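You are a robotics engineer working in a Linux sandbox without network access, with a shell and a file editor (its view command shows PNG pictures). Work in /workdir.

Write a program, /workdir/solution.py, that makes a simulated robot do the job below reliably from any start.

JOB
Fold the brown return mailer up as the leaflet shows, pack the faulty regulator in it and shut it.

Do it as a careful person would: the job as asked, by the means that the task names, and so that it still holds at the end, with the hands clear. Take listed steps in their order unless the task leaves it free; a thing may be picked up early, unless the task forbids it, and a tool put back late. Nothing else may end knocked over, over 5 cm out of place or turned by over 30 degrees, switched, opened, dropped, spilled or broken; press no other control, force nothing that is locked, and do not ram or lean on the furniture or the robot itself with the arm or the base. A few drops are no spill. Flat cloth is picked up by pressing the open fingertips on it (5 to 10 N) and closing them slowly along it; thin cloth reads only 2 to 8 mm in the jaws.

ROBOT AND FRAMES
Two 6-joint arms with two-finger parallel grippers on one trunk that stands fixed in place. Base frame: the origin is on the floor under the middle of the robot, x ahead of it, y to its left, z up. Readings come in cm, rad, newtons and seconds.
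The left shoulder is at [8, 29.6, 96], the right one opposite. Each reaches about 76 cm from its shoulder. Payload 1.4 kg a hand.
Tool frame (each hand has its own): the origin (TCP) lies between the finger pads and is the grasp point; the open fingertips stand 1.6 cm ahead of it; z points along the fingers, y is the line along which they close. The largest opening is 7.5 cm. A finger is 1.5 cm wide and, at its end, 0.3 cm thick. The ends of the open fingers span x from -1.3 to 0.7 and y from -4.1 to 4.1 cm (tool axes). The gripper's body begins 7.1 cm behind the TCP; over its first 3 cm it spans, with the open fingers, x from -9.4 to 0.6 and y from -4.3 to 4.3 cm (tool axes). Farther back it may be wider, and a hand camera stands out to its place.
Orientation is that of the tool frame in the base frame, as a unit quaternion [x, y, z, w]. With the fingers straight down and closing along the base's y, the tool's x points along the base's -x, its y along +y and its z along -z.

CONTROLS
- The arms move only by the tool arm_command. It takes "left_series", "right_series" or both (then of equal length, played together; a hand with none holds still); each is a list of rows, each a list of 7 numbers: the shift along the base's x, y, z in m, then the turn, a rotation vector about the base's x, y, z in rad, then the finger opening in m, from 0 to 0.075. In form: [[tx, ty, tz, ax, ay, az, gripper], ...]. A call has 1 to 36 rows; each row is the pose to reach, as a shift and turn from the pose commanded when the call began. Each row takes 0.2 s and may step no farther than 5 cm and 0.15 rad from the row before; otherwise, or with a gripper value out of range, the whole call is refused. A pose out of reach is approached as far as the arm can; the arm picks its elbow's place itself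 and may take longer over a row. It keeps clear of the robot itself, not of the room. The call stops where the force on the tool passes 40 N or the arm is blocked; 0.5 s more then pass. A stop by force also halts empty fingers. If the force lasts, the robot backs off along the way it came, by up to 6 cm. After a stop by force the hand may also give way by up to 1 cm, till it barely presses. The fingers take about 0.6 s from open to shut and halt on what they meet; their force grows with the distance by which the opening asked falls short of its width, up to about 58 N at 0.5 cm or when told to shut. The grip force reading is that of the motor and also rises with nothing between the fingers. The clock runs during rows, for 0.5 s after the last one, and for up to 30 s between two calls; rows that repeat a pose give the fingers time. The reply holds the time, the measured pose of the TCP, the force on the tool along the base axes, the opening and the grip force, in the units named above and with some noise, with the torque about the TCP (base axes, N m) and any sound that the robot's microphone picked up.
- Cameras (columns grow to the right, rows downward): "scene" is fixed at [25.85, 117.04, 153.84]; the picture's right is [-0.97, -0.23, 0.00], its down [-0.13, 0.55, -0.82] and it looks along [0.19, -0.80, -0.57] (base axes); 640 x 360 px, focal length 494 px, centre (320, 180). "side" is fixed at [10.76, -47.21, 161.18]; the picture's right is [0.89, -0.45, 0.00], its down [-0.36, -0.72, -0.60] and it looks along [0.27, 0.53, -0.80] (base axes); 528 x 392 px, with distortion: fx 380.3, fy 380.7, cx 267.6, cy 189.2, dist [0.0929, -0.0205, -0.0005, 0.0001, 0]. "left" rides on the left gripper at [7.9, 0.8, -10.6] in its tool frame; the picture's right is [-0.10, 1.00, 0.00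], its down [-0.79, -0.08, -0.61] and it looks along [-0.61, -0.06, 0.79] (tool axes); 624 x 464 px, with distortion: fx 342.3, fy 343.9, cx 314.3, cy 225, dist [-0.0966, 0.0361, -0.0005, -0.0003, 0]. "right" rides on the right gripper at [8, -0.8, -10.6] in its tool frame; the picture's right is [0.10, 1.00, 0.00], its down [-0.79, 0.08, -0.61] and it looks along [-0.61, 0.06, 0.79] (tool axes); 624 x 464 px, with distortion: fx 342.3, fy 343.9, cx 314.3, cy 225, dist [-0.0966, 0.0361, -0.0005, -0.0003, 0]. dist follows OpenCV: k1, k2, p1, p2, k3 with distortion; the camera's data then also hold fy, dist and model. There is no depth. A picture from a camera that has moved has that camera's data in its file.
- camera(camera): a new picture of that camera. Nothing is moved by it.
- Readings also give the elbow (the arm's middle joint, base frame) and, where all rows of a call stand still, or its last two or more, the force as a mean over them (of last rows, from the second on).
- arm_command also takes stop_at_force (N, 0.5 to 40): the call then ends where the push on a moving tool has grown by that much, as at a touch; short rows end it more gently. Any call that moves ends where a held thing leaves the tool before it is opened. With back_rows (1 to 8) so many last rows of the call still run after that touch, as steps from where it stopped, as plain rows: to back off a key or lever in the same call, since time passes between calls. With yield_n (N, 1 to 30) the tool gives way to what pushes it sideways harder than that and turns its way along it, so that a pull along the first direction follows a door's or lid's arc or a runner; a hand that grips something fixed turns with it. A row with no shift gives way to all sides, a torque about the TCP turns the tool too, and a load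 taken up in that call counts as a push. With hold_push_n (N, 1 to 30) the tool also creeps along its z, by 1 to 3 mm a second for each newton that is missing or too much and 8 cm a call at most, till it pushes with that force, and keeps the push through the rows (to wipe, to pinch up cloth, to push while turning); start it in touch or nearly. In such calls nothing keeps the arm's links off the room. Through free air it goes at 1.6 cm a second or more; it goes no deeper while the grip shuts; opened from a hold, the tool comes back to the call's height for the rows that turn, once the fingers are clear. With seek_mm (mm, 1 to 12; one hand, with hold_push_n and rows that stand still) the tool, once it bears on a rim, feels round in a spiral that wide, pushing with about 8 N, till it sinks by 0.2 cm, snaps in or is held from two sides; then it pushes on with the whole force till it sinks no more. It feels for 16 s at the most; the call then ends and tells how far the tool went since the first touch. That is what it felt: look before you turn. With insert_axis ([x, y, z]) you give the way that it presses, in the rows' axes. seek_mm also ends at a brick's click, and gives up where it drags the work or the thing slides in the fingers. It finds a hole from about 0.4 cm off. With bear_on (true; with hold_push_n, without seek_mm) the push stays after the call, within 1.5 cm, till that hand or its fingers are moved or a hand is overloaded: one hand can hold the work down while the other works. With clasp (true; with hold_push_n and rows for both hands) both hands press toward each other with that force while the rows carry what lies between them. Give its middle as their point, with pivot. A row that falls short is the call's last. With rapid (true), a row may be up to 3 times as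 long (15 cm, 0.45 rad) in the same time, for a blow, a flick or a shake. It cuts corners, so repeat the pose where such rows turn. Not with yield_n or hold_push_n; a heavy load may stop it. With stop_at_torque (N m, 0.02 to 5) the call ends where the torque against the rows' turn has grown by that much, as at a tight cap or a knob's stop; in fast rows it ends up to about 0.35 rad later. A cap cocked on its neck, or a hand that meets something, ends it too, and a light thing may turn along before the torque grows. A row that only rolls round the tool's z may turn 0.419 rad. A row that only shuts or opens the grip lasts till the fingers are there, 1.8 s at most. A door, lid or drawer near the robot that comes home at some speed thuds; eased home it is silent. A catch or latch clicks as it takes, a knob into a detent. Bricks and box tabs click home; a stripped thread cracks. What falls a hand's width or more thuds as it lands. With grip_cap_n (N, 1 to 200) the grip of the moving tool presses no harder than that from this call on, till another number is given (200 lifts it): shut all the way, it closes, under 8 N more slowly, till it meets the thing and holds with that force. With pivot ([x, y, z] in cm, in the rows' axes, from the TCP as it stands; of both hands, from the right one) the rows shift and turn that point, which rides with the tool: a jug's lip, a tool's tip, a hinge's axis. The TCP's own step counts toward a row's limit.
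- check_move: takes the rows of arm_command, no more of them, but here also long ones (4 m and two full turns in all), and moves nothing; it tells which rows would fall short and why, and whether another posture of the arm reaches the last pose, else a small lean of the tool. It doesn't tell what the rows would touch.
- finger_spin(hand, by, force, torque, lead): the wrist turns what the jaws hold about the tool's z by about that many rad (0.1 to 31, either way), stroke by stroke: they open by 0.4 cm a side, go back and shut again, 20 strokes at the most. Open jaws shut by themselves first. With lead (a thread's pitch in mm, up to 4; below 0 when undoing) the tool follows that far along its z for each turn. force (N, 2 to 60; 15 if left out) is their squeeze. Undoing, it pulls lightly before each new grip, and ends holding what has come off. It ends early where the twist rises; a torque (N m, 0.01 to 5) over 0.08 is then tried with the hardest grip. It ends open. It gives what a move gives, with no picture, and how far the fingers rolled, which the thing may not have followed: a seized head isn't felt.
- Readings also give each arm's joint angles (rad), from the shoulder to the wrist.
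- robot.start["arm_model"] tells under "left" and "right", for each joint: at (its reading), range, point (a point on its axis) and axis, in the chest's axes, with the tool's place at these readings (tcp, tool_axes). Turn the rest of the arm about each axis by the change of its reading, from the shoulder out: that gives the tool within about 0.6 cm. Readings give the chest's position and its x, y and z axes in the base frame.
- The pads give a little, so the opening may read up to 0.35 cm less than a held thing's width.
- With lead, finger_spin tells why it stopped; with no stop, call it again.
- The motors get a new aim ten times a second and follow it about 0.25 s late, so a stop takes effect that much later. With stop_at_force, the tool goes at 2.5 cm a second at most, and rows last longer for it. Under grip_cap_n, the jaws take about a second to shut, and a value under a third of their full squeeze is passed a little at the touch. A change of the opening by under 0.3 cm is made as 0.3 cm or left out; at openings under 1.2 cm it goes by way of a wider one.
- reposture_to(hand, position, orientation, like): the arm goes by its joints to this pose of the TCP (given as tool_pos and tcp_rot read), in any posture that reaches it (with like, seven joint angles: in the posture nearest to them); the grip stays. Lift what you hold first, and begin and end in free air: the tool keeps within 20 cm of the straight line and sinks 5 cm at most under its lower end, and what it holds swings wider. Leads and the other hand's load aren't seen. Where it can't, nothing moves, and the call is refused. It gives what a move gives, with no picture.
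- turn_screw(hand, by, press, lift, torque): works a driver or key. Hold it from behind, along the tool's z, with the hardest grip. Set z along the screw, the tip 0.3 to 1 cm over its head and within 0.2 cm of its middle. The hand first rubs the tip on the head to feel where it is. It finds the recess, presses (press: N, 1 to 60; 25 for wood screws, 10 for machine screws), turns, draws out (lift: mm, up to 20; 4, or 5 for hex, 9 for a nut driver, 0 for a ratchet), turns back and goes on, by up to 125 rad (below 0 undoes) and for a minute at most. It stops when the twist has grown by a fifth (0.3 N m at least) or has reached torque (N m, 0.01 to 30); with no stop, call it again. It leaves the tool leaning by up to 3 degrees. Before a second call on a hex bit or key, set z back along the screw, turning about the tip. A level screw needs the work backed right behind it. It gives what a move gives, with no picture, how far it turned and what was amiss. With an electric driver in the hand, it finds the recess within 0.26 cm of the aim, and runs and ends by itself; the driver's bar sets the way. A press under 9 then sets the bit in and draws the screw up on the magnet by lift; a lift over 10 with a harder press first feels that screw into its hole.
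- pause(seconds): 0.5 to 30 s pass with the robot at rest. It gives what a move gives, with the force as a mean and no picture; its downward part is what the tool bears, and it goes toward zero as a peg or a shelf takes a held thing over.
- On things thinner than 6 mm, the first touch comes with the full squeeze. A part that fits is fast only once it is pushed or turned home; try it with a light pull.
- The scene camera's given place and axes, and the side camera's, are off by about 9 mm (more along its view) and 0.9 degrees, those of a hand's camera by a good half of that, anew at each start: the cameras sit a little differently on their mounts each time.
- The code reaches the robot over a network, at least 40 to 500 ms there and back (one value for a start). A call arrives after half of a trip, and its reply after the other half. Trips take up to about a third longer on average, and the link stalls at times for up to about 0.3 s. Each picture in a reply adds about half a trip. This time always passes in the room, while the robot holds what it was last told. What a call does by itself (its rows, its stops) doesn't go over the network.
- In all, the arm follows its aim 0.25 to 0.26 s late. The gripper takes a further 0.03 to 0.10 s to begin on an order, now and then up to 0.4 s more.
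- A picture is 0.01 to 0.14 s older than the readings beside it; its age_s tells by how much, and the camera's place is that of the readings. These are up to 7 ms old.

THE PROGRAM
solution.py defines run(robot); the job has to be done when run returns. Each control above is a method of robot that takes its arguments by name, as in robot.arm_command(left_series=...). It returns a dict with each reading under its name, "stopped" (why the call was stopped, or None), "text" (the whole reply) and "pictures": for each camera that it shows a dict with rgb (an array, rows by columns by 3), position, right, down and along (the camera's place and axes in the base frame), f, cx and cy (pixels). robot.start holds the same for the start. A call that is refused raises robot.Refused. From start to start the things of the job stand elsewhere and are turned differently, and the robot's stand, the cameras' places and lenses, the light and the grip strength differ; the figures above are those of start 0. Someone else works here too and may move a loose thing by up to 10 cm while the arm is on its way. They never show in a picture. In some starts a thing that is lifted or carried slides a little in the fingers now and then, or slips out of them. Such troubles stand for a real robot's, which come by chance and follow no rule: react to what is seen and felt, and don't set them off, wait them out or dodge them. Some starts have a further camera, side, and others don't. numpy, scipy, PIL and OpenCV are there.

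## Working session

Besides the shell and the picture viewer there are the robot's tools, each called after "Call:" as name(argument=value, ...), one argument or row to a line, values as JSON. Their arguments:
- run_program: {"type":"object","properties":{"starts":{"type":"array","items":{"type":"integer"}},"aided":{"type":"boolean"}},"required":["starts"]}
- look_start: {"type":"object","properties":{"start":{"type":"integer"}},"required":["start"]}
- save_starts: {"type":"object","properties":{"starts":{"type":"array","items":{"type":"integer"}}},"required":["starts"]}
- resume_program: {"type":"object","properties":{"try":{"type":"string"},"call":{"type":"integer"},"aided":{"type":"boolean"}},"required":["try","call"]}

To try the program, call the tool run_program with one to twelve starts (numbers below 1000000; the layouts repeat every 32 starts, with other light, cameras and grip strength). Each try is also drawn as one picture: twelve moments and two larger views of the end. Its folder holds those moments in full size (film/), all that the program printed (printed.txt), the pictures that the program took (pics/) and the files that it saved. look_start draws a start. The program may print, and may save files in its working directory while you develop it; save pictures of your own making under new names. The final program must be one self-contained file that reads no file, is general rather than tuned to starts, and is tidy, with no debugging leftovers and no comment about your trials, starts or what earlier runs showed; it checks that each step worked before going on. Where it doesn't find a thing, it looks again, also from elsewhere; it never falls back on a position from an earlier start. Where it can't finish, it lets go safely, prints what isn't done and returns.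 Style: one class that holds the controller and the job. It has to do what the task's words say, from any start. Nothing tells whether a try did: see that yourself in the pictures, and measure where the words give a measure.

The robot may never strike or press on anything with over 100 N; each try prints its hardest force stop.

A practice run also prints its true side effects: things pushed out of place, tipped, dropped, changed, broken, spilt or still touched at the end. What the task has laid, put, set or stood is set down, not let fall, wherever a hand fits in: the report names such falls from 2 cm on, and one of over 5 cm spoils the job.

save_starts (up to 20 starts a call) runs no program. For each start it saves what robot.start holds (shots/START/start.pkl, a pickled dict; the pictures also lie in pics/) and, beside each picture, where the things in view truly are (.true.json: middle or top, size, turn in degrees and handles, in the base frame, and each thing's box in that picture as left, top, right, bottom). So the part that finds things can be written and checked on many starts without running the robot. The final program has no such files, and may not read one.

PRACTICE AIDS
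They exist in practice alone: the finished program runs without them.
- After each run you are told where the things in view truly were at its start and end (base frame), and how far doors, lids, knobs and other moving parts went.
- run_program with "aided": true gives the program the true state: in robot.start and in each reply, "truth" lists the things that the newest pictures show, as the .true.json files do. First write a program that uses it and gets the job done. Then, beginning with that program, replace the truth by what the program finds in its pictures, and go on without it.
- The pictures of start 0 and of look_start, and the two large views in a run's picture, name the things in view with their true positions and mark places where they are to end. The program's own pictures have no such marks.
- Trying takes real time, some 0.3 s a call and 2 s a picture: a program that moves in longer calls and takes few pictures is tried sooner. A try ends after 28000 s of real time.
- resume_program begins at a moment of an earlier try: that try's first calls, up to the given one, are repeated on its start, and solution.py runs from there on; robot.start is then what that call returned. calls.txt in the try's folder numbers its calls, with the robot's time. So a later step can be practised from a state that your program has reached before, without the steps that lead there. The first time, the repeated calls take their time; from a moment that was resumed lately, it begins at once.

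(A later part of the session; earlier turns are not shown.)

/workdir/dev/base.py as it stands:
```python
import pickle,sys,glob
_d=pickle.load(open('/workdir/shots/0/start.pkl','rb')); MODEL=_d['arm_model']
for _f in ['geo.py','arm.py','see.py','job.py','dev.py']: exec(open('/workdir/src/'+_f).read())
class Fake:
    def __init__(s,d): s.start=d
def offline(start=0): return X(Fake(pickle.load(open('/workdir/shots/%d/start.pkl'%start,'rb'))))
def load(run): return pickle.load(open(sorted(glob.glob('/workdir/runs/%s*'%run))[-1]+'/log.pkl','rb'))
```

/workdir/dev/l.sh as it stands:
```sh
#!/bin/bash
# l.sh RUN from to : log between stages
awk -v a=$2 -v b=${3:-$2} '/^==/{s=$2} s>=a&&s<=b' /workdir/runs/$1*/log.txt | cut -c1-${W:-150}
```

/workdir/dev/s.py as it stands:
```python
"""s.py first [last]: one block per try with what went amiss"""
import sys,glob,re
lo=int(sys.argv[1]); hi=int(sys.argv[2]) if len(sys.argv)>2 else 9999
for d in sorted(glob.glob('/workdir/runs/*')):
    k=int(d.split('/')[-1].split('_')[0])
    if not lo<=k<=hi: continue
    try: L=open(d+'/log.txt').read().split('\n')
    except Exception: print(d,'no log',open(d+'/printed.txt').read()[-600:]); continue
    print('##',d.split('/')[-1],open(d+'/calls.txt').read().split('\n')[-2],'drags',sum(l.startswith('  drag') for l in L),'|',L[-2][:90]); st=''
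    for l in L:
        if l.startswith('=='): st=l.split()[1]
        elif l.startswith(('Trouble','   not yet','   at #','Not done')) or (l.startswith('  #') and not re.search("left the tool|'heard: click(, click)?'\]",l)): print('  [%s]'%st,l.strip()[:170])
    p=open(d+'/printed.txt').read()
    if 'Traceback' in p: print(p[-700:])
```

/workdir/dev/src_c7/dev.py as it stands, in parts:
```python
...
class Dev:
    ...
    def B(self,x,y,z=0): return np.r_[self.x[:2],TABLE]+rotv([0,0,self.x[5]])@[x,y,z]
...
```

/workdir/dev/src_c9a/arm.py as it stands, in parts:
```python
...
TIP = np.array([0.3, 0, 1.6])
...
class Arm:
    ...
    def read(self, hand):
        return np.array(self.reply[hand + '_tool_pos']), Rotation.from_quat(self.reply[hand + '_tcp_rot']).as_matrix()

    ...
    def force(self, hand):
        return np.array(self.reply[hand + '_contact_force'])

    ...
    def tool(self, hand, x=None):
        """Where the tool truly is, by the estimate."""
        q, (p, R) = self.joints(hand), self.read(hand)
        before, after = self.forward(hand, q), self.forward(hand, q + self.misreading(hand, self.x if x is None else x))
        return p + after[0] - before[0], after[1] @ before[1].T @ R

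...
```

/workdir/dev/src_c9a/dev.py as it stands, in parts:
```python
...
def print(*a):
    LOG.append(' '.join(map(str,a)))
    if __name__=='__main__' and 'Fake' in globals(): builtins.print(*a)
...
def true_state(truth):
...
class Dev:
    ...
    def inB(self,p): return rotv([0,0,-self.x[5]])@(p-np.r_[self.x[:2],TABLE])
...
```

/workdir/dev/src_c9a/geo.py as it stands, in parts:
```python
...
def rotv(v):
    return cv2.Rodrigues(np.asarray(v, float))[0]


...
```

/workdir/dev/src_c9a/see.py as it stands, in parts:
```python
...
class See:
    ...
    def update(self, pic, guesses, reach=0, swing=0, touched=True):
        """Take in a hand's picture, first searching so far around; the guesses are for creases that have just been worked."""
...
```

Call:
run_program(
  starts=[21,3,7,10],
  aided=true,
)

```text
start 21: the program ran to its end; ended at 178 s after 86 calls; force stops 2, the hardest at 40 N; side effects: none; picture: runs/063_start21/film.png
truly, at the start (base frame, cm): brown return mailer middle [44.0, 16.5, 74.1], turned -2.0 degrees; faulty regulator middle [47.3, -27.8, 76.0], turned 5.0 degrees; brown return mailer inside top [44.0, 16.9, 74.3], turned -2.0 degrees; brown return mailer left front ear middle [32.3, 8.6, 74.1], turned to -0.0 degrees (shut 90.0, open 0.0); brown return mailer front wall middle [43.8, 8.2, 74.1], turned to 0.0 degrees (shut 90.0, open 0.0); brown return mailer left lid wing middle [34.3, 33.3, 74.1], turned to 0.0 degrees (shut 90.0, open 0.0); regulator tray middle [46.9, -27.8, 74.7], turned 5.0 degrees; brown return mailer left outer wall middle [32.0, 16.8, 74.1], turned to -0.0 degrees (shut 90.0, open 0.0); brown return mailer left wall top middle [29.0, 16.9, 74.1], turned to 0.0 degrees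 (shut 90.0, open 0.0); brown return mailer tuck flap middle [44.6, 40.7, 74.1], turned to -0.0 degrees (shut 90.0, open 0.0); brown return mailer left inner wall middle [26.1, 17.0, 74.1], turned to 0.0 degrees (shut 90.0, open 0.0); brown return mailer left back ear middle [32.8, 25.0, 74.1], turned to 0.0 degrees (shut 90.0, open 0.0); brown return mailer right front ear middle [55.2, 8.0, 74.1], turned to -0.0 degrees (shut 90.0, open 0.0); brown return mailer lid middle [44.4, 32.9, 74.1], turned to -0.0 degrees (shut 90.0, open 0.0); brown return mailer back wall middle [44.2, 24.8, 74.1], turned to -0.0 degrees (shut 90.0, open 0.0); brown return mailer right outer wall middle [56.0, 16.2, 74.1], turned to -0.0 degrees (shut 90.0, open 0.0)
truly, at the end (base frame, cm): brown return mailer middle [41.2, 15.9, 74.2], turned 1.0 degrees; faulty regulator middle [47.3, -27.8, 76.0], turned 5.0 degrees; brown return mailer inside top [41.1, 16.3, 74.3], turned 1.0 degrees; brown return mailer tuck flap middle [40.6, 40.1, 74.2], turned to 0.1 degrees (shut 90.0, open 0.0); brown return mailer left lid wing middle [30.6, 32.2, 74.2], turned to 0.2 degrees (shut 90.0, open 0.0); brown return mailer lid middle [40.7, 32.3, 74.2], turned to -0.0 degrees (shut 90.0, open 0.0); regulator tray middle [46.9, -27.8, 74.7], turned 5.0 degrees; brown return mailer left back ear middle [29.5, 23.8, 74.2], turned to 0.3 degrees (shut 90.0, open 0.0); brown return mailer right lid wing middle [50.9, 32.7, 74.2], turned to 0.1 degrees (shut 90.0, open 0.0); brown return mailer back wall middle [40.9, 24.2, 74.2], turned to 0.0 degrees (shut 90.0, open 0.0); brown return mailer left outer wall middle [29.2, 15.6, 74.2], turned to 0.7 degrees (shut 90.0, open 0.0); brown return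 mailer left wall top middle [26.2, 15.5, 74.2], turned to -0.0 degrees (shut 90.0, open 0.0); brown return mailer right back ear middle [52.4, 24.3, 74.2], turned to 0.2 degrees (shut 90.0, open 0.0); brown return mailer left inner wall middle [23.2, 15.4, 74.3], turned to -0.0 degrees (shut 90.0, open 0.0); brown return mailer right outer wall middle [53.2, 16.2, 74.2], turned to 0.3 degrees (shut 90.0, open 0.0)
truly, parts that move: brown return mailer left front ear turns from 90 (shut) to 0 (open) degrees: -0 at the start, -0 to 0.3 on the way, 0.3 at the end; brown return mailer front wall turns from 90 (shut) to 0 (open) degrees: 0 at the start, 0 to 16.2 on the way, 16.2 at the end; brown return mailer left lid wing turns from 90 (shut) to 0 (open) degrees: 0 at the start, 0 to 0.2 on the way, 0.2 at the end; brown return mailer left outer wall turns from 90 (shut) to 0 (open) degrees: -0 at the start, -0 to 1 on the way, 0.7 at the end; brown return mailer left wall top turns from 90 (shut) to 0 (open) degrees: 0 at the start, 0 to 0 on the way, -0 at the end; brown return mailer tuck flap turns from 90 (shut) to 0 (open) degrees: -0 at the start, -0 to 0.1 on the way, 0.1 at the end; brown return mailer left inner wall turns from 90 (shut) to 0 (open) degrees: 0 at the start, 0 to 0 on the way, -0 at the end; brown return mailer left back ear turns from 90 (shut) to 0 (open) degrees: 0 at the start, 0 to 0.3 on the way, 0.3 at the end
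4 86 Not done: folding the crease "front", and all that comes after it.

start 3: the program ran to its end; ended at 634 s after 209 calls; force stops 0; side effects: none; picture: runs/063_start3/film.png
truly, at the start (base frame, cm): brown return mailer middle [47.6, 12.7, 74.1], turned -100.0 degrees; faulty regulator middle [58.3, -19.7, 76.0], turned 89.0 degrees; brown return mailer inside top [48.0, 12.6, 74.3], turned -100.0 degrees; brown return mailer front wall middle [39.5, 14.1, 74.1], turned to 0.0 degrees (shut 90.0, open 0.0); brown return mailer right front ear middle [37.6, 2.8, 74.1], turned to -0.0 degrees (shut 90.0, open 0.0); brown return mailer left front ear middle [41.6, 25.4, 74.1], turned to -0.0 degrees (shut 90.0, open 0.0); brown return mailer right outer wall middle [45.6, 0.8, 74.1], turned to -0.0 degrees (shut 90.0, open 0.0); brown return mailer left outer wall middle [49.7, 24.5, 74.1], turned to -0.0 degrees (shut 90.0, open 0.0); brown return mailer right wall top middle [45.1, -2.1, 74.1], turned to 0.0 degrees (shut 90.0, open 0.0); brown return mailer left wall top middle [50.2, 27.4, 74.1], turned to 0.0 degrees (shut 90.0, open 0.0); brown return mailer right inner wall middle [44.6, -5.0, 74.1], turned to 0.0 degrees (shut 90.0, open 0.0); brown return mailer left inner wall middle [50.7, 30.3, 74.1], turned to 0.0 degrees (shut 90.0, open 0.0); brown return mailer back wall middle [55.8, 11.2, 74.1], turned to -0.0 degrees (shut 90.0, open 0.0); brown return mailer right back ear middle [53.7, 0.0, 74.1], turned to 0.0 degrees (shut 90.0, open 0.0); brown return mailer left back ear middle [57.7, 22.6, 74.1], turned to 0.0 degrees (shut 90.0, open 0.0); brown return mailer lid middle [63.9, 9.8, 74.1], turned to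 -0.0 degrees (shut 90.0, open 0.0)
truly, at the end (base frame, cm): brown return mailer middle [43.6, 16.8, 74.2], turned -15.0 degrees; faulty regulator middle [58.3, -19.7, 76.0], turned 89.0 degrees; brown return mailer inside top [43.7, 17.2, 74.3], turned -15.0 degrees; brown return mailer left lid wing middle [35.7, 26.6, 84.9], turned to 0.9 degrees (shut 90.0, open 0.0); brown return mailer tuck flap middle [45.7, 24.8, 92.5], turned to 16.5 degrees (shut 90.0, open 0.0); brown return mailer left back ear middle [34.6, 26.5, 76.5], turned to -25.5 degrees (shut 90.0, open 0.0); brown return mailer lid middle [45.5, 24.0, 84.8], turned to -2.6 degrees (shut 90.0, open 0.0); brown return mailer left inner wall middle [26.3, 21.4, 74.1], turned to 0.0 degrees (shut 90.0, open 0.0); brown return mailer left wall top middle [29.1, 20.7, 74.1], turned to 0.2 degrees (shut 90.0, open 0.0); brown return mailer back wall middle [45.1, 22.6, 76.8], turned to 81.7 degrees (shut 90.0, open 0.0); brown return mailer left outer wall middle [32.0, 19.9, 74.1], turned to -0.1 degrees (shut 90.0, open 0.0); brown return mailer right lid wing middle [55.3, 21.3, 84.9], turned to 0.7 degrees (shut 90.0, open 0.0); brown return mailer left front ear middle [30.4, 11.9, 74.7], turned to 0.4 degrees (shut 90.0, open 0.0); brown return mailer right back ear middle [56.2, 20.7, 76.5], turned to -25.5 degrees (shut 90.0, open 0.0); regulator tray middle [58.3, -20.1, 74.7], turned 89.0 degrees; brown return mailer front wall middle [41.4, 8.8, 74.7], turned to 11.4 degrees (shut 90.0, open 0.0)
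truly, parts that move: brown return mailer front wall turns from 90 (shut) to 0 (open) degrees: 0 at the start, 0 to 64.4 on the way, 11.4 at the end; brown return mailer right front ear turns from 90 (shut) to 0 (open) degrees: -0 at the start, -1 to 0.3 on the way, 0.3 at the end; brown return mailer left front ear turns from 90 (shut) to 0 (open) degrees: -0 at the start, -1.2 to 0.5 on the way, 0.4 at the end; brown return mailer right outer wall turns from 90 (shut) to 0 (open) degrees: -0 at the start, -0 to 5 on the way, 0.1 at the end; brown return mailer left outer wall turns from 90 (shut) to 0 (open) degrees: -0 at the start, -0.1 to 5.4 on the way, -0.1 at the end; brown return mailer right wall top turns from 90 (shut) to 0 (open) degrees: 0 at the start, -0.1 to 0 on the way, -0.1 at the end; brown return mailer left wall top turns from 90 (shut) to 0 (open) degrees: 0 at the start, 0 to 0.6 on the way, 0.2 at the end; brown return mailer right inner wall turns from 90 (shut) to 0 (open) degrees: 0 at the start, 0 to 0 on the way, -0 at the end
7 209 Not done: folding the crease "front", and all that comes after it.

start 7: the program ran to its end; ended at 938 s after 322 calls; force stops 2, the hardest at 40 N; side effects: none; picture: runs/063_start7/film.png
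truly, at the start (base frame, cm): brown return mailer middle [46.5, 20.9, 74.1], turned -17.0 degrees; faulty regulator middle [52.2, -13.7, 76.0], turned 155.0 degrees; brown return mailer inside top [46.7, 21.3, 74.3], turned -17.0 degrees; brown return mailer left outer wall middle [35.1, 24.5, 74.1], turned to -0.0 degrees (shut 90.0, open 0.0); brown return mailer left wall top middle [32.2, 25.4, 74.1], turned to -0.0 degrees (shut 90.0, open 0.0); brown return mailer left front ear middle [33.2, 16.6, 74.1], turned to -0.0 degrees (shut 90.0, open 0.0); brown return mailer left inner wall middle [29.4, 26.3, 74.1], turned to 0.0 degrees (shut 90.0, open 0.0); brown return mailer left back ear middle [38.1, 32.2, 74.1], turned to 0.0 degrees (shut 90.0, open 0.0); brown return mailer front wall middle [44.1, 13.0, 74.1], turned to 0.0 degrees (shut 90.0, open 0.0); brown return mailer back wall middle [49.0, 28.9, 74.1], turned to -0.0 degrees (shut 90.0, open 0.0); brown return mailer left lid wing middle [41.9, 39.8, 74.1], turned to 0.0 degrees (shut 90.0, open 0.0); brown return mailer lid middle [51.5, 36.6, 74.1], turned to -0.0 degrees (shut 90.0, open 0.0); brown return mailer right outer wall middle [58.0, 17.3, 74.1], turned to -0.0 degrees (shut 90.0, open 0.0); brown return mailer right front ear middle [55.0, 9.7, 74.1], turned to -0.0 degrees (shut 90.0, open 0.0); brown return mailer right back ear middle [59.9, 25.3, 74.1], turned to 0.0 degrees (shut 90.0, open 0.0); brown return mailer right wall top middle [60.8, 16.4, 74.1], turned to 0.0 degrees (shut 90.0, open 0.0)
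truly, at the end (base frame, cm): brown return mailer middle [43.8, 18.2, 74.1], turned -85.0 degrees; faulty regulator middle [52.2, -13.8, 76.0], turned 155.0 degrees; brown return mailer inside top [44.2, 18.3, 74.3], turned -85.0 degrees; brown return mailer left inner wall middle [42.1, 36.1, 74.2], turned to -0.1 degrees (shut 90.0, open 0.0); brown return mailer left wall top middle [42.4, 33.1, 74.2], turned to 0.1 degrees (shut 90.0, open 0.0); brown return mailer left lid wing middle [49.2, 28.9, 85.0], turned to -0.0 degrees (shut 90.0, open 0.0); brown return mailer left front ear middle [37.8, 26.3, 77.6], turned to 98.7 degrees (shut 90.0, open 0.0); brown return mailer left outer wall middle [42.6, 30.2, 74.2], turned to 0.6 degrees (shut 90.0, open 0.0); brown return mailer left back ear middle [46.3, 27.6, 76.8], turned to 86.6 degrees (shut 90.0, open 0.0); brown return mailer tuck flap middle [50.0, 18.8, 92.6], turned to 19.3 degrees (shut 90.0, open 0.0); brown return mailer front wall middle [36.6, 17.5, 76.3], turned to 53.5 degrees (shut 90.0, open 0.0); brown return mailer lid middle [50.2, 18.8, 84.9], turned to -0.6 degrees (shut 90.0, open 0.0); brown return mailer back wall middle [49.6, 18.8, 76.8], turned to 86.3 degrees (shut 90.0, open 0.0); regulator tray middle [52.6, -13.9, 74.7], turned 155.0 degrees
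truly, parts that move: brown return mailer left outer wall turns from 90 (shut) to 0 (open) degrees: -0 at the start, -0.3 to 6.1 on the way, 0.6 at the end; brown return mailer left wall top turns from 90 (shut) to 0 (open) degrees: -0 at the start, -0.1 to 0.2 on the way, 0.1 at the end; brown return mailer left front ear turns from 90 (shut) to 0 (open) degrees: -0 at the start, -0.7 to 165.9 on the way, 98.7 at the end; brown return mailer left inner wall turns from 90 (shut) to 0 (open) degrees: 0 at the start, -0.1 to 0 on the way, -0.1 at the end; brown return mailer left back ear turns from 90 (shut) to 0 (open) degrees: 0 at the start, -53.1 to 146.5 on the way, 86.6 at the end; brown return mailer front wall turns from 90 (shut) to 0 (open) degrees: 0 at the start, 0 to 92.6 on the way, 53.5 at the end; brown return mailer back wall turns from 90 (shut) to 0 (open) degrees: -0 at the start, -0.1 to 153 on the way, 86.3 at the end; brown return mailer left lid wing turns from 90 (shut) to 0 (open) degrees: 0 at the start, 0 to 0.3 on the way, -0 at the end
12 322 #321 l (44.2 17.5 -86) err(0.4 -0.7 -0.8) front 54 | front=54 1192/60 s26

start 10: the program ran to its end; ended at 506 s after 180 calls; force stops 2, the hardest at 40 N; side effects: none; picture: runs/063_start10/film.png
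truly, at the start (base frame, cm): brown return mailer middle [33.7, 23.0, 74.1], turned -105.0 degrees; faulty regulator middle [50.1, -14.2, 76.0], turned 149.0 degrees; brown return mailer inside top [34.1, 22.9, 74.3], turned -105.0 degrees; brown return mailer left front ear middle [28.7, 36.1, 74.1], turned to -0.0 degrees (shut 90.0, open 0.0); brown return mailer left outer wall middle [36.7, 34.6, 74.1], turned to -0.0 degrees (shut 90.0, open 0.0); brown return mailer left wall top middle [37.5, 37.5, 74.1], turned to 0.0 degrees (shut 90.0, open 0.0); brown return mailer front wall middle [25.7, 25.1, 74.1], turned to 0.0 degrees (shut 90.0, open 0.0); brown return mailer left inner wall middle [38.2, 40.3, 74.1], turned to 0.0 degrees (shut 90.0, open 0.0); brown return mailer left back ear middle [44.5, 32.0, 74.1], turned to 0.0 degrees (shut 90.0, open 0.0); brown return mailer back wall middle [41.7, 20.8, 74.1], turned to -0.0 degrees (shut 90.0, open 0.0); brown return mailer right front ear middle [22.9, 13.9, 74.1], turned to -0.0 degrees (shut 90.0, open 0.0); brown return mailer right outer wall middle [30.6, 11.4, 74.1], turned to -0.0 degrees (shut 90.0, open 0.0); brown return mailer left lid wing middle [52.3, 28.5, 74.1], turned to 0.0 degrees (shut 90.0, open 0.0); brown return mailer lid middle [49.6, 18.8, 74.1], turned to -0.0 degrees (shut 90.0, open 0.0); brown return mailer right wall top middle [29.9, 8.5, 74.1], turned to 0.0 degrees (shut 90.0, open 0.0); brown return mailer right back ear middle [38.7, 9.8, 74.1], turned to 0.0 degrees (shut 90.0, open 0.0)
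truly, at the end (base frame, cm): brown return mailer middle [30.0, -0.7, 74.1], turned 5.0 degrees; faulty regulator middle [50.1, -14.2, 76.0], turned 149.0 degrees; brown return mailer inside top [30.0, -0.3, 74.3], turned 5.0 degrees; brown return mailer front wall middle [30.6, -7.8, 76.4], turned to 57.2 degrees (shut 90.0, open 0.0); brown return mailer left front ear middle [19.2, -8.6, 76.3], turned to 0.4 degrees (shut 90.0, open 0.0); regulator tray middle [50.4, -14.4, 74.7], turned 149.0 degrees; brown return mailer right front ear middle [42.0, -6.8, 76.3], turned to 0.2 degrees (shut 90.0, open 0.0); brown return mailer tuck flap middle [29.6, 4.5, 92.6], turned to 21.1 degrees (shut 90.0, open 0.0); brown return mailer lid middle [29.6, 5.0, 84.9], turned to -2.7 degrees (shut 90.0, open 0.0); brown return mailer right lid wing middle [39.7, 5.8, 85.1], turned to 0.4 degrees (shut 90.0, open 0.0)
truly, parts that move: brown return mailer left front ear turns from 90 (shut) to 0 (open) degrees: -0 at the start, -0 to 0.4 on the way, 0.4 at the end; brown return mailer left outer wall turns from 90 (shut) to 0 (open) degrees: -0 at the start, -3.1 to 1 on the way, -1.5 at the end; brown return mailer left wall top turns from 90 (shut) to 0 (open) degrees: 0 at the start, -1 to 0 on the way, -1 at the end; brown return mailer front wall turns from 90 (shut) to 0 (open) degrees: 0 at the start, 0 to 99.8 on the way, 57.2 at the end; brown return mailer left inner wall turns from 90 (shut) to 0 (open) degrees: 0 at the start, -0.7 to 0 on the way, -0.7 at the end; brown return mailer left back ear turns from 90 (shut) to 0 (open) degrees: 0 at the start, -48.3 to 0.4 on the way, -25.2 at the end; brown return mailer back wall turns from 90 (shut) to 0 (open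) degrees: -0 at the start, -0.1 to 151.7 on the way, 90.7 at the end; brown return mailer right front ear turns from 90 (shut) to 0 (open) degrees: -0 at the start, -0 to 0.3 on the way, 0.2 at the end
8 180 Not done: folding the crease "frontearR", and all that comes after it.
```

```bash
cd /workdir; python3 dev/s.py 63; dev/l.sh 063_start21 4 5
```

```text
## 063_start10 180 506.3 s arm_command drags 2 | Not done: folding the crease "frontearR", and all that comes after it.
  [4] not yet folding the crease "front" [15]
  [7] #106 ['stopped in row 6 (right hand): the force on the tool passed its limit at 40 N (the readings are from after the']
  [7] Trouble while folding the crease "front": stopped in row 6 (right hand): the force on the tool passed its limit at 40 N (the readings are from after the stop); the comman
  [7] at #106 <lambda>>raise_front_wall>move>go
  [7] #116 ['stopped in row 5 (right hand): the force on the tool passed its limit at 40 N (the readings are from after the']
  [7] Trouble while folding the crease "front": stopped in row 5 (right hand): the force on the tool passed its limit at 40 N (the readings are from after the stop); the comman
  [7] at #116 <lambda>>raise_front_wall>move>go
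  [7] #117 ["right hand out of reach, approached as far as the arm can: row 8 (row 8: the arm would meet the robot's body; "]
  [7] Trouble while withdrawing the right hand: a hand fell short of its aim
  [7] Trouble while folding the crease "front": the mailer is not as expected
  [7] at #131 <lambda>>raise_front_wall>look
  [8] Trouble while folding the crease "frontearR": the mailer is not as expected
  [8] at #137 <lambda>>fold_ear>hold_front>approach>look
  [8] Trouble while folding the crease "frontearR": the mailer is not as expected
  [8] at #158 <lambda>>fold_ear>hold_front>approach>look
  [8] Trouble while folding the crease "frontearR": out of reach
  [8] at #177 <lambda>>fold_ear>hold_front>approach>plan
  [8] Trouble while folding the crease "frontearR": out of reach
  [8] at #180 <lambda>>fold_ear>hold_front>approach>plan
  [8] Not done: folding the crease "frontearR", and all that comes after it.
## 063_start21 86 178.2 s reposture_to drags 1 | Not done: folding the crease "front", and all that comes after it.
  [4] not yet folding the crease "front" [3]
  [4] not yet folding the crease "front" [16]
  [4] #73 ['stopped in row 1 (left hand): the force on the tool passed its limit at 40 N (the readings are from after the ']
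  [4] Trouble while folding the crease "front": stopped in row 1 (left hand): the force on the tool passed its limit at 40 N (the readings are from after the stop); the command
  [4] at #73 <lambda>>peel>move>go
  [4] #83 ['stopped in row 1 (left hand): the force on the tool passed its limit at 40 N (the readings are from after the ']
  [4] Trouble while folding the crease "front": stopped in row 1 (left hand): the force on the tool passed its limit at 40 N (the readings are from after the stop); the command
  [4] at #83 <lambda>>peel>move>go
  [4] Not done: folding the crease "front", and all that comes after it.
## 063_start3 209 633.3 s arm_command drags 7 | Not done: folding the crease "front", and all that comes after it.
  [4] not yet folding the crease "front" [16]
  [6] Trouble while folding the crease "back": the mailer is not as expected
  [6] at #142 <lambda>>fold_back_wall>overview
  [7] Trouble while folding the crease "front": the mailer is not as expected
  [7] at #184 <lambda>>raise_front_wall>approach>look
  [7] Trouble while folding the crease "front": the fingers did not take the card
  [7] at #191 <lambda>>raise_front_wall>check_pinch
  [7] Trouble while folding the crease "front": the fingers did not take the card
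  [7] at #199 <lambda>>raise_front_wall>check_pinch
  [7] Trouble while folding the crease "front": the fingers did not take the card
  [7] at #207 <lambda>>raise_front_wall>check_pinch
  [7] Not done: folding the crease "front", and all that comes after it.
## 063_start7 322 937.4 s arm_command drags 4 | #321 l (44.2 17.5 -86) err(0.4 -0.7 -0.8) front 54 | front=54 1192/60 s26 
  [4] not yet folding the crease "front" [12]
  [4] #74 ['stopped in row 1 (left hand): the force on the tool passed its limit at 40 N (the readings are from after the ']
  [4] Trouble while folding the crease "front": stopped in row 1 (left hand): the force on the tool passed its limit at 40 N (the readings are from after the stop); the command
  [4] at #74 <lambda>>peel>move>go
  [4] #84 ['stopped in row 1 (left hand): the force on the tool passed its limit at 40 N (the readings are from after the ']
  [4] Trouble while folding the crease "front": stopped in row 1 (left hand): the force on the tool passed its limit at 40 N (the readings are from after the stop); the command
  [4] at #84 <lambda>>peel>move>go
  [6] Trouble while folding the crease "back": the mailer is not as expected
  [6] at #123 <lambda>>fold_back_wall>overview
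  [7] not yet folding the crease "front" [46]
  [7] Trouble while folding the crease "front": out of reach
  [7] at #183 <lambda>>raise_front_wall>approach>plan
  [7] Trouble while folding the crease "front": out of reach
  [7] at #187 <lambda>>raise_front_wall>approach>plan
  [12] not yet rolling in a side wall [51, 24, 96]
  [12] not yet rolling in a side wall [12, 95, 100]
  [12] Trouble while rolling in a side wall: the mailer is not as expected
  [12] at #285 <lambda>>roll_in>approach>look
  [12] not yet rolling in a side wall [-1, 82, 97]
  [12] Not done: rolling in a side wall, and all that comes after it.
== 4 folding the crease "front" 51
  goal [39.5  15.    0.05] [42.   11.   -1.47] edge 22.5
#53 l (40.7 16.0 3) err(-0.7 0.7 0.9)  |  1636/13 s1 
#58 peek l  front 3 F [ 0.45 -3.32 13.7 ] w 4.9
#60 l (40.5 16.0 3) err(-0.8 0.7 1.4)  | front=3 1267/5 s4 
   not yet folding the crease "front" [3]
  goal [39.5  15.    0.05] [42.   11.   -1.47] edge 22.5
#62 l (40.5 16.0 3) err(-0.8 0.7 1.1)  |  1591/3 s1 
#67 peek l  front 16 F [ 0.31 -4.22 14.3 ] w 4.75
#69 l (40.4 16.4 3) err(-0.8 0.5 1.5)  | front=16 1247/6 s3 
   not yet folding the crease "front" [16]
  goal [39.5  15.    0.05] [42.   11.   -1.47] edge 22.5
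#71 l (40.5 16.5 2) err(-0.7 0.6 1.3)  |  1590/5 s1 
  #73 ['stopped in row 1 (left hand): the force on the tool passed its limit at 40 N (the readings are from after the ']
Trouble while folding the crease "front": stopped in row 1 (left hand): the force on the tool passed its limit at 40 N (the readings are from after th
   at #73 <lambda>>peel>move>go
#78 l (40.4 16.6 2) err(-0.8 0.6 1.3)  | front=14 1065/9 s1 f0.65
  goal [39.5  15.    0.05] [42.   11.   -1.47] edge 22.5
#81 l (40.4 16.7 2) err(-0.8 0.7 1.3)  |  1630/2 s1 
  #83 ['stopped in row 1 (left hand): the force on the tool passed its limit at 40 N (the readings are from after the ']
Trouble while folding the crease "front": stopped in row 1 (left hand): the force on the tool passed its limit at 40 N (the readings are from after th
   at #83 <lambda>>peel>move>go
Not done: folding the crease "front", and all that comes after it./workdir/dev/s.py:12: SyntaxWarning: invalid escape sequence '\]'
  elif l.startswith(('Trouble','   not yet','   at #','Not done')) or (l.startswith('  #') and not re.search("left the tool|'heard: click(, click)?'\]",l)): print('  [%s]'%st,l.strip()[:170])
```

```bash
cd /workdir; sed -i 's/re.search("left/re.search(r"left/' dev/s.py; W=170 dev/l.sh 063_start3 1 7 | grep -v "^   at\|^Trouble\|  goal"
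```

```text
== 1 finding the blank and the regulator 0
  start [  47.5    13.   -100.01] 0.7368468308003149
#3 l (45.7 11.8 -101) err(-1.9 -0.9 -1.7)  |  1028/64 s5 f0.41
#6 l (46.1 11.9 -100) err(-1.5 -0.8 -0.4)  |  1166/68 s2 f0.69
#8 l (46.2 11.9 -100) err(-1.4 -0.8 -0.2)  |  1667/59 s4 f0.54
#10 l (46.4 11.7 -100) err(-1.2 -1.0 -0.5)  |  1565/60 s5 f0.57
#14 r (47.3 13.2 -98) err(-0.3 0.5 1.8)  |  955/9 s26 f0.47
#16 r (47.4 13.5 -97) err(-0.2 0.8 2.3)  |  1459/13 s8 f0.64
#18 r (47.4 13.7 -98) err(-0.2 1.0 1.9)  |  1416/23 s9 f0.49
#23 reg [ 58.82 -18.52  89.83] [1.28 2.05] ([58.3, -19.7, 76.0], 89.0, 0)
== 2 laying the blank out 24
  drag [-4.2  0.   0. ] [42.  25.6] [43.83 -4.94]
#27 r (47.3 13.7 -98) err(-0.3 1.0 1.4)  |  1051/21 s6 
#33 l (45.2 14.0 -97) err(-0.2 1.1 2.2)  |  1369/19 s2 f0.61
  drag [-4.95  0.34 34.98] [47.16 26.38] [35.5   5.14]
#37 r (44.9 13.8 -97) err(-0.5 0.9 2.0)  |  1479/22 s5 
#43 l (43.0 14.5 -77) err(-0.3 1.0 2.0)  |  1225/7 s1 f0.62
  drag [-0.03  0.56 96.59] [54.47 20.66] [35.27 10.25]
#47 r (42.8 14.4 -78) err(-0.5 0.9 1.7)  |  1554/17 s3 
#53 l (46.3 16.2 -28) err(-0.4 1.0 1.9)  |  1237/10 s8 f0.66
  drag [-4.61 -1.64 42.78] [52.38 32.17] [41.91  8.87]
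#57 r (46.3 16.1 -28) err(-0.4 0.9 1.9)  |  1255/24 s4 
#63 l (45.1 15.7 -13) err(-0.2 0.8 2.0)  |  1332/15 s5 f0.56
  drag [-2.94 -1.01 23.06] [43.85 31.96] [39.71  8.27]
#67 r (45.0 15.7 -13) err(-0.3 0.8 2.1)  |  1110/19 s2 
#73 l (44.0 15.4 -7) err(-0.5 0.9 2.1)  |  1318/10 s3 f0.52
  drag [-1.37 -0.6  13.31] [40.77 31.4 ] [35.07  7.89]
#77 r (44.2 15.4 -7) err(-0.3 0.9 2.0)  |  893/13 s5 
#83 l (43.4 15.3 -0) err(-0.6 0.7 2.5)  |  1273/7 s2 f0.50
== 3 measuring the arms against the blank 83
#85 l (43.3 15.3 -0) err(-0.7 0.7 2.5)  |  1073/6 s1 f0.57
#87 l (43.5 15.4 -0) err(-0.5 0.8 2.7)  |  1515/13 s4 f0.52
#89 l (43.5 15.4 -0) err(-0.5 0.8 2.6)  |  1370/16 s4 f0.37
#91 l (43.4 15.4 0) err(-0.6 0.8 2.9)  |  1433/17 s3 f0.43
#94 r (43.4 15.4 0) err(-0.6 0.8 2.9)  |  840/10 s3 f0.61
#96 r (43.5 15.5 0) err(-0.5 0.9 3.0)  |  1341/7 s10 f0.39
#98 r (43.5 15.7 -0) err(-0.5 1.1 2.4)  |  1167/8 s19 f0.42
#100 r (43.5 15.7 -0) err(-0.5 1.1 2.4)  |  1300/6 s2 f0.51
== 4 folding the crease "front" 101
#103 l (43.4 15.7 -0) err(-0.6 1.1 2.5)  |  1566/26 s1 
#108 peek l  front 16 F [ 1.22 -3.59 11.6 ] w 4.72
#110 l (43.4 16.0 0) err(-0.5 1.0 2.9)  | front=16 1188/4 s2 
   not yet folding the crease "front" [16]
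#112 l (43.3 16.1 -0) err(-0.6 1.1 2.7)  |  1558/18 s1 
#117 peek l  front 64 F [ 0.01 -3.8  15.1 ] w 4.82
#119 l (43.2 16.8 0) err(-0.7 0.9 2.6) front 36 | front=34 1153/12 s6 
== 5 folding the crease "tuck" 119
#121 l (43.3 17.1 -1) err(-0.6 1.2 1.8)  |  1547/37 s6 
#126 peek l  tuck 22 F [ 1.56  3.81 11.3 ] w 4.18
#128 l (43.4 16.8 -0) err(-0.5 1.3 2.0)  | tuck=20 1305/9 s2 
== 6 folding the crease "back" 128
#130 l (43.4 16.4 0) err(-0.5 0.9 2.4)  |  557/3 s7 
   plan right None tilt 17 margin 1.09 gap 0.5 2 5
#132 r (43.4 16.7 -0) err(-0.5 1.2 2.2)  |  652/0 s5 
   plan right None tilt 17 margin 1.10 gap 0.3 2 5
#137 peek l tilt 57 front 57 back 10 lid 8 outerR 3 F [0.4 0.3 0.6] w 0.0
#142 l (43.4 16.7 -0) err(-1.7 13.3 8.0) front 33 back -0 lid -0 outerR 0 | back!(-0)=89 lid=0 tuck=22 backearL!(0)=-30 backearR!(0)=-30 643/356 s19 f0.12
#145 l (43.4 16.7 -0) err(-1.7 13.3 8.0)  | back!(-0)=89 backearL!(0)=-30 backearR!(0)=-30 599/388 s11 f0.21
#148 r (43.4 16.7 -0) err(-1.7 13.3 8.0)  | back!(-0)=89 backearL!(0)=-30 backearR!(0)=-30 576/376 s10 f0.20
#151 r (43.4 16.7 -0) err(-1.7 13.3 8.0)  | back=89 backearL!(0)=-30 576/376 s10 f0.17
#154 l (43.4 16.7 -0) err(-1.7 13.3 8.0)  | back!(-0)=89 backearL!(0)=-30 backearR!(0)=-30 0/193 s10 f0.23
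#157 r (44.8 4.6 -6) err(-0.3 1.2 2.2)  | back=-2 721/5 s157 f0.29
  drag [-2.48 14.6  12.37] [42.86 20.35] [35.95 -3.07]
#161 r (44.7 4.7 -6) err(-0.4 1.3 2.1)  |  733/6 s5 
#167 l (43.3 15.6 -2) err(-0.8 1.2 2.4) front 11 | front!(11)=32 1311/15 s2 f0.45
#169 l (43.3 15.4 -2) err(-0.8 1.0 2.2)  |  526/35 s3 
#171 r (43.4 15.5 -2) err(-0.7 1.1 2.0)  | front!(11)=33 578/133 s2 
#176 peek l  back 152 lid -15 tuck 10 backearL -48 backearR -48 F [-0.86  4.47 13.1 ] w 0.0
#181 l (43.9 15.4 -2) err(-0.2 0.9 2.3) back 90 lid -2 tuck 16 backearL -26 backearR -26 | front!(11)=34 back=87 lid!(-2)=93 tuck=20 backearL=-30 backearR=-24 488/27 s4 f
== 7 folding the crease "front" 181
#184 r (43.9 15.4 -2) err(-0.2 0.9 2.3)  | front!(11)=34 lid!(-2)=93 310/196 s3 f0.19
#187 l (43.5 15.3 -2) err(-0.6 0.8 2.3)  | front!(11)=18 lid!(-2)=94 452/31 s17 f0.58
#190 r (43.3 15.6 -2) err(-0.8 1.1 1.8)  | lid!(-2)=93 529/84 s7 
   pinch 0.0
#195 l (43.1 15.8 -4) err(-0.7 1.2 3.3) back 86 | front=15 back!(86)=80 lid!(-2)=95 460/22 s25 f0.54
#198 r (43.0 15.8 -5) err(-0.8 1.2 2.3)  | back!(86)=79 lid!(-2)=94 529/80 s5 
   plan right front tilt 0 margin 0.15 gap -0.2 19 27
   pinch 0.0
#203 l (43.4 15.8 -7) err(-0.2 1.2 3.1)  | front=10 back!(85)=76 lid!(-2)=96 tuck!(16)=23 480/45 s14 f0.44
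   plan right front tilt 4 margin 0.16 gap -0.5 19 27
#206 r (43.6 15.9 -9) err(-0.0 1.3 1.8)  | back!(85)=77 lid!(-2)=95 tuck!(16)=23 476/79 s4 
   plan right front tilt 4 margin 0.09 gap -0.5 19 27
   pinch 0.0
Not done: folding the crease "front", and all that comes after it.
```

```bash
cd /workdir; W=150 dev/l.sh 063_start7 6 12 | grep -v "^   at\|^Trouble\|  goal"
```

```text
== 6 folding the crease "back" 108
#110 l (43.5 15.4 5) err(0.9 -0.8 -1.8)  |  538/6 s4 
   plan right None tilt 17 margin 1.13 gap 0.5 2 5
#113 r (43.2 15.2 5) err(0.6 -1.0 -1.1)  |  761/7 s3 
   plan right None tilt 17 margin 1.13 gap 0.4 2 5
#118 peek l tilt 56 front 56 back 12 lid 6 outerR 3 F [-1.12  0.91  1.5 ] w 0.0
#123 l (43.2 15.2 5) err(-0.7 9.1 1.8) front 33 back 2 lid -0 outerR 0 | back!(2)=89 lid=0 tuck=23 backearL!(0)=-30 backearR!(1)=-30 613/377 s19 f0.15
#126 l (43.2 15.2 5) err(-0.7 9.1 1.8)  | back!(2)=89 backearL!(0)=-30 backearR!(1)=-30 788/309 s6 f0.23
#129 r (43.2 15.2 5) err(-0.7 9.1 1.8)  | back!(2)=89 backearL!(0)=-30 backearR!(1)=-30 677/261 s27 f0.20
#132 r (43.2 15.2 5) err(-0.7 9.1 1.8)  | back=89 backearL!(0)=-30 677/261 s27 f0.11
#135 l (43.2 15.2 5) err(-0.7 9.1 1.8)  | back!(2)=89 backearL!(0)=-30 backearR!(1)=-30 0/62 s0 f0.14
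#138 r (44.3 5.1 2) err(0.4 -1.0 -1.0)  | back=-0 819/18 s108 f0.29
  drag [-0.47  3.48  0.19] [34.11 21.64] [33.7 -3.9]
#142 r (44.1 5.2 2) err(0.2 -0.9 -1.3)  |  816/46 s8 
#148 l (43.6 7.6 4) err(-0.2 -0.9 -0.5) front 12 | front!(12)=33 1329/41 s3 f0.45
  drag [-0.88 10.37 -0.76] [35.91 27.15] [33.18 -1.57]
#152 r (43.2 7.1 1) err(-0.6 -1.4 -2.7)  | front!(12)=25 858/53 s37 
#158 l (43.4 16.4 -3) err(0.3 -0.8 -1.8)  | front!(11)=22 1376/14 s23 f0.50
#160 l (43.6 16.1 -3) err(0.5 -1.1 -1.6)  |  506/7 s31 
#162 r (43.4 16.0 -3) err(0.3 -1.2 -1.7)  |  679/35 s3 
#167 peek l  front 16 back 153 lid -12 tuck 14 backearL -53 backearR -53 F [-1.14  4.85 11.  ] w 0.0
#172 l (43.8 16.2 -2) err(0.7 -1.0 -1.3) back 92 lid -0 tuck 19 backearL -29 backearR -29 | back=91 lid=1 tuck=18 backearL=-30 backearR=-30 507/5 s5 f
== 7 folding the crease "front" 172
   plan right front tilt 0 margin 0.12 gap -0.4 19 27
#175 r (43.7 16.5 -3) err(0.6 -0.7 -1.7)  |  580/14 s3 
   pinch 0.21
#179 peek r  front 93 back 87 F [-5.34  0.74 21.5 ] w 0.21
#181 r (44.4 19.8 -2) err(0.2 -0.7 -1.7) front 46 | front=46 549/23 s42 
   not yet folding the crease "front" [46]
#183 r (44.6 19.8 -3) err(0.4 -0.7 -2.1)  |  190/5 s2 
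#186 l (45.1 19.7 -2) err(0.9 -0.8 -1.6)  | front=43 558/7 s4 f0.47
#189 l (45.2 19.7 -2) err(1.0 -0.8 -1.5)  | front=43 560/3 s1 f0.49
== 8 folding the crease "frontearR" 190
#192 l (44.7 19.5 -2) err(0.5 -1.0 -1.9)  |  749/21 s5 
   pinch 0.23
#197 r (41.4 16.9 -82) err(0.2 -0.7 -1.6) front 89 |  765/16 s8 f0.36
#199 r (41.9 17.0 -81) err(0.7 -0.6 -1.2)  |  449/28 s10 
#202 peek r  frontearR 153 F [ 2.79 -0.93  0.5 ] w 0.0
#204 r (41.8 17.0 -82) err(0.6 -0.6 -1.3) frontearR 91 | frontearR=90 968/83 s4 
== 9 folding the crease "backearR" 204
#206 r (41.6 16.9 -81) err(0.4 -0.7 -0.7)  |  430/27 s2 
#209 peek r  back 78 backearR 149 F [ 0.39 -0.77  0.2 ] w 0.0
#211 r (41.7 16.9 -82) err(0.5 -0.7 -0.9) backearR 88 | back=79 backearR=90 1084/24 s6 
== 10 folding the crease "frontearL" 211
#213 l (42.5 17.0 -84) err(0.1 -0.9 -0.9) front 53 | front=56 1245/62 s10 
#216 r (42.7 16.9 -84) err(0.3 -1.0 -1.0)  |  678/10 s6 
   pinch 0.21
#220 l (42.8 17.3 -84) err(0.4 -0.8 -1.1) front 90 |  899/45 s5 f0.38
#222 l (42.9 17.1 -84) err(0.5 -1.0 -1.2)  |  494/6 s5 
#225 peek l  frontearL 166 F [-1.09  3.13 -0.9 ] w 0.0
#227 l (42.9 17.2 -84) err(0.5 -0.9 -0.8) frontearL 99 | frontearL=97 987/16 s5 
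== 11 folding the crease "backearL" 227
#229 l (42.9 17.3 -84) err(0.5 -0.8 -0.9)  |  490/19 s3 
#232 peek l  back 75 backearL 146 F [-0.9  -0.91 -0.3 ] w 0.0
#234 l (43.0 17.2 -84) err(0.5 -0.9 -0.9) backearL 87 | back=76 backearL=88 1080/15 s3 
== 12 rolling in a side wall 234
#236 r (43.8 17.2 -82) err(-0.1 -0.9 -1.5) front 54 | front=55 1218/22 s16 
#239 l (44.1 17.1 -81) err(0.2 -1.0 -1.1)  |  635/58 s3 
   pinch 0.23
#243 r (41.2 17.2 -83) err(-0.0 -0.9 -1.8) front 89 back 79 |  743/24 s10 f0.32
#245 r (41.8 17.1 -82) err(0.6 -1.0 -1.2)  |  250/1 s8 
#250 r (41.9 17.2 -82) err(0.7 -0.8 -1.2) back 92 |  507/22 s6 
  #254 ['stopped in row 33 (right hand): the held thing left the tool; the commanded pose is now the measured one']
#256 peek r  outerR 89 topR 74 innerR 98 F [-5.08  5.55 -0.2 ] w 1.51
#259 peek r  topR 70 innerR 110 F [ 0.44 -1.88 22.  ] w 0.86
#263 r (41.3 17.2 -83) err(0.2 -0.9 -1.3) innerR 64 | outerR=51 topR=24 innerR!(64)=96 523/20 s12 f0.29
   not yet rolling in a side wall [51, 24, 96]
#265 r (41.4 17.4 -82) err(0.3 -0.7 -0.8) topR 51 | topR!(51)=25 innerR!(64)=93 225/2 s3 
#270 r (41.3 17.2 -82) err(0.2 -0.8 -0.8) outerR 52 | topR!(50)=25 innerR!(64)=90 620/41 s7 
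#272 peek r  outerR 29 topR 80 innerR 100 frontearR 96 backearR 96 F [-5.06  4.33 -3.4 ] w 1.53
#275 peek r  outerR 7 topR 84 frontearR 88 backearR 88 F [ 1.34 -2.71 10.3 ] w 0.73
#278 r (41.3 17.1 -82) err(0.2 -0.9 -1.0)  | outerR=12 topR=95 innerR=100 591/49 s6 f0.34
   not yet rolling in a side wall [12, 95, 100]
#280 r (41.5 17.6 -83) err(0.4 -0.4 -1.8) topR 50 innerR 64 | topR!(50)=95 innerR!(64)=100 177/23 s5 
#285 r (41.5 17.6 -83) err(0.4 -0.4 -1.8) outerR 28 topR 55 innerR 69 frontearR 91 | outerR!(28)=12 topR!(55)=95 innerR!(69)=100 887/221 s7 f0.20
#289 l (42.6 17.4 -83) err(0.2 -0.6 -1.3) front 54 back 87 | front=56 1200/61 s10 
#293 l (42.7 17.4 -83) err(0.3 -0.6 -1.5) innerR 63 | outerR=17 topR=89 innerR!(63)=100 877/13 s7 f0.51
#296 l (42.8 17.4 -83) err(0.4 -0.6 -1.6)  | innerR!(63)=100 696/41 s3 
   pinch 0.21
#300 r (43.0 17.1 -82) err(0.5 -0.8 -0.9) front 90 outerR 17 | innerR!(63)=95 597/59 s14 f0.39
#302 r (42.9 17.0 -82) err(0.4 -0.9 -1.1) topR 47 | topR!(47)=89 innerR!(63)=95 210/25 s1 
#307 r (42.8 17.2 -83) err(0.3 -0.7 -1.5) back 90 | topR!(47)=88 innerR!(63)=94 785/68 s5 
#312 peek r  back 87 topR 43 innerR 56 F [-1.9   0.13 -3.8 ] w 1.48
#315 peek r  outerR 3 frontearR 80 F [-1.39  0.98  7.3 ] w 0.78
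#318 r (43.0 16.9 -82) err(0.5 -1.1 -1.0)  | outerR=-1 topR=82 innerR=97 670/49 s22 f0.31
   not yet rolling in a side wall [-1, 82, 97]
Not done: rolling in a side wall, and all that comes after it.
#321 l (44.2 17.5 -86) err(0.4 -0.7 -0.8) front 54 | front=54 1192/60 s26 
```

```bash
cd /workdir; cat > dev/pk.py <<'E'
"""pk.py RUN hand names n...: true angles, tip and forces"""
exec(open('/workdir/dev/base.py').read())
L=load(sys.argv[1]); c=offline(21); h={'l':'left','r':'right'}[sys.argv[2]]; names=sys.argv[3].split(',')
want=[]
for a in sys.argv[4:]:
    lo,_,hi=a.partition('-'); want+=range(int(lo),int(hi or lo)+1)
for e in L:
    if e['n'] not in want: continue
    c.__dict__.update(pickle.loads(e['state'])); c.reply=e['r']; B=rotv([0,0,-c.x[5]]); p,R=c.tool(h); s=''
    if e['kind']=='pic':
        pose,ang=true_state(e['truth']); s=' '.join('%s %.1f'%(k,ang[k]) for k in names if k in ang)+(' tilt %d'%pose[4] if pose is not None and pose[4] else '')
    builtins.print(e['n'],'tip',c.inB(p+R@TIP),'z',B@R[:,2],'F',(B@c.force(h)).round(0),'w',e['r'][h+'_width'],e['r'][h+'_grip_force'],s)
E
python3 dev/pk.py 062 r front,back,outerR,topR,innerR,frontearR,backearR 176 181-185 188-191; echo; python3 dev/pk.py 062 l front,back,outerL,topL,innerL,frontearL,backearL 210-214; echo;  python3 dev/pk.py 063_start7 r front,back,outerR,topR,innerR,frontearR,backearR 250 255-259
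```

```text
176 tip [21.33 -1.93  5.28] z [-0.69  0.4  -0.6 ] F [-0.  5. -4.] w 0.0 40.5 front 89.0 back 91.9 outerR 0.4 topR -0.1 innerR 0.0 frontearR 92.9 backearR 89.3
181 tip [ 8.41 -1.01  2.08] z [-0.06  0.45 -0.89] F [-1.  1. -6.] w 1.48 5.8 
182 tip [ 8.41 -1.01  2.08] z [-0.06  0.45 -0.89] F [-1.  1. -6.] w 1.48 5.8 front 90.4 back 90.9 outerR 89.1 topR 74.4 innerR 96.7 frontearR 89.5 backearR 89.5 tilt 1
183 tip [ 8.83 -1.09  2.09] z [-0.06  0.45 -0.89] F [-8.  6.  0.] w 0.95 21.8 
184 tip [ 8.97 -1.32  1.52] z [-0.06  0.45 -0.89] F [ 0. -3. 19.] w 0.95 22.1 
185 tip [ 8.97 -1.32  1.52] z [-0.06  0.45 -0.89] F [ 0. -3. 19.] w 0.95 22.1 front 89.5 back 90.8 outerR 89.9 topR 71.2 innerR 108.9 frontearR 89.5 backearR 89.5
188 tip [ 8.61 -0.96  1.47] z [-0.06  0.45 -0.89] F [ 2. -4. 19.] w 0.9 18.7 front 82.8 back 90.8 outerR 89.8 topR 76.0 innerR 104.3 frontearR 89.7 backearR 89.5 tilt 2
189 tip [ 8.6  -0.91  2.23] z [-0.05  0.44 -0.9 ] F [-4.  3. -0.] w 0.88 34.3 
190 tip [ 8.9  -1.26  1.27] z [-0.04  0.44 -0.9 ] F [ 2. -6. 29.] w 0.88 33.7 
191 tip [ 8.9  -1.26  1.27] z [-0.04  0.44 -0.9 ] F [ 2. -6. 29.] w 0.88 33.7 front 82.9 back 90.8 outerR 89.7 topR 76.9 innerR 103.4 frontearR 89.6 backearR 89.5 tilt 2

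210 tip [-8.88 -1.43  2.07] z [ 0.06  0.51 -0.86] F [ 2.  2. -3.] w 1.51 2.6 
211 tip [-8.88 -1.43  2.07] z [ 0.06  0.51 -0.86] F [ 2.  2. -3.] w 1.51 2.6 front 90.2 back 90.6 outerL 89.2 topL 70.7 innerL 100.6 frontearL 89.5 backearL 89.5
212 tip [-9.23 -1.38  2.09] z [ 0.06  0.51 -0.86] F [ 5.  5. -0.] w 0.94 37.1 
213 tip [-9.35 -1.48  1.33] z [ 0.05  0.5  -0.86] F [-1. -5. 24.] w 0.97 18.4 
214 tip [-9.35 -1.48  1.33] z [ 0.05  0.5  -0.86] F [-1. -5. 24.] w 0.97 18.4 front 90.1 back 90.5 outerL 89.6 topL 80.8 innerL 99.6 frontearL 89.5 backearL 89.5

250 tip [22.03 -1.59  5.12] z [-0.65  0.42 -0.64] F [-0.  5. -2.] w 0.0 43.9 front 88.8 back 91.8 outerR 0.3 topR -0.0 innerR -0.0 frontearR 91.0
255 tip [ 8.51 -0.97  2.26] z [-0.01  0.42 -0.91] F [-5.  6. -0.] w 1.51 0.9 
256 tip [ 8.51 -0.97  2.26] z [-0.01  0.42 -0.91] F [-5.  6. -0.] w 1.51 0.9 front 89.2 back 90.6 outerR 89.1 topR 73.7 innerR 97.9 frontearR 89.5 backearR 89.5
257 tip [ 8.83 -0.95  2.25] z [-0.    0.42 -0.91] F [-6.  6.  0.] w 0.86 26.5 
258 tip [ 9.02 -1.09  1.72] z [ 0.    0.41 -0.91] F [ 0. -2. 22.] w 0.86 26.6 
259 tip [ 9.02 -1.09  1.72] z [ 0.    0.41 -0.91] F [ 0. -2. 22.] w 0.86 26.6 front 89.0 back 90.5 outerR 90.0 topR 69.8 innerR 110.2 frontearR 89.6 backearR 89.6
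```

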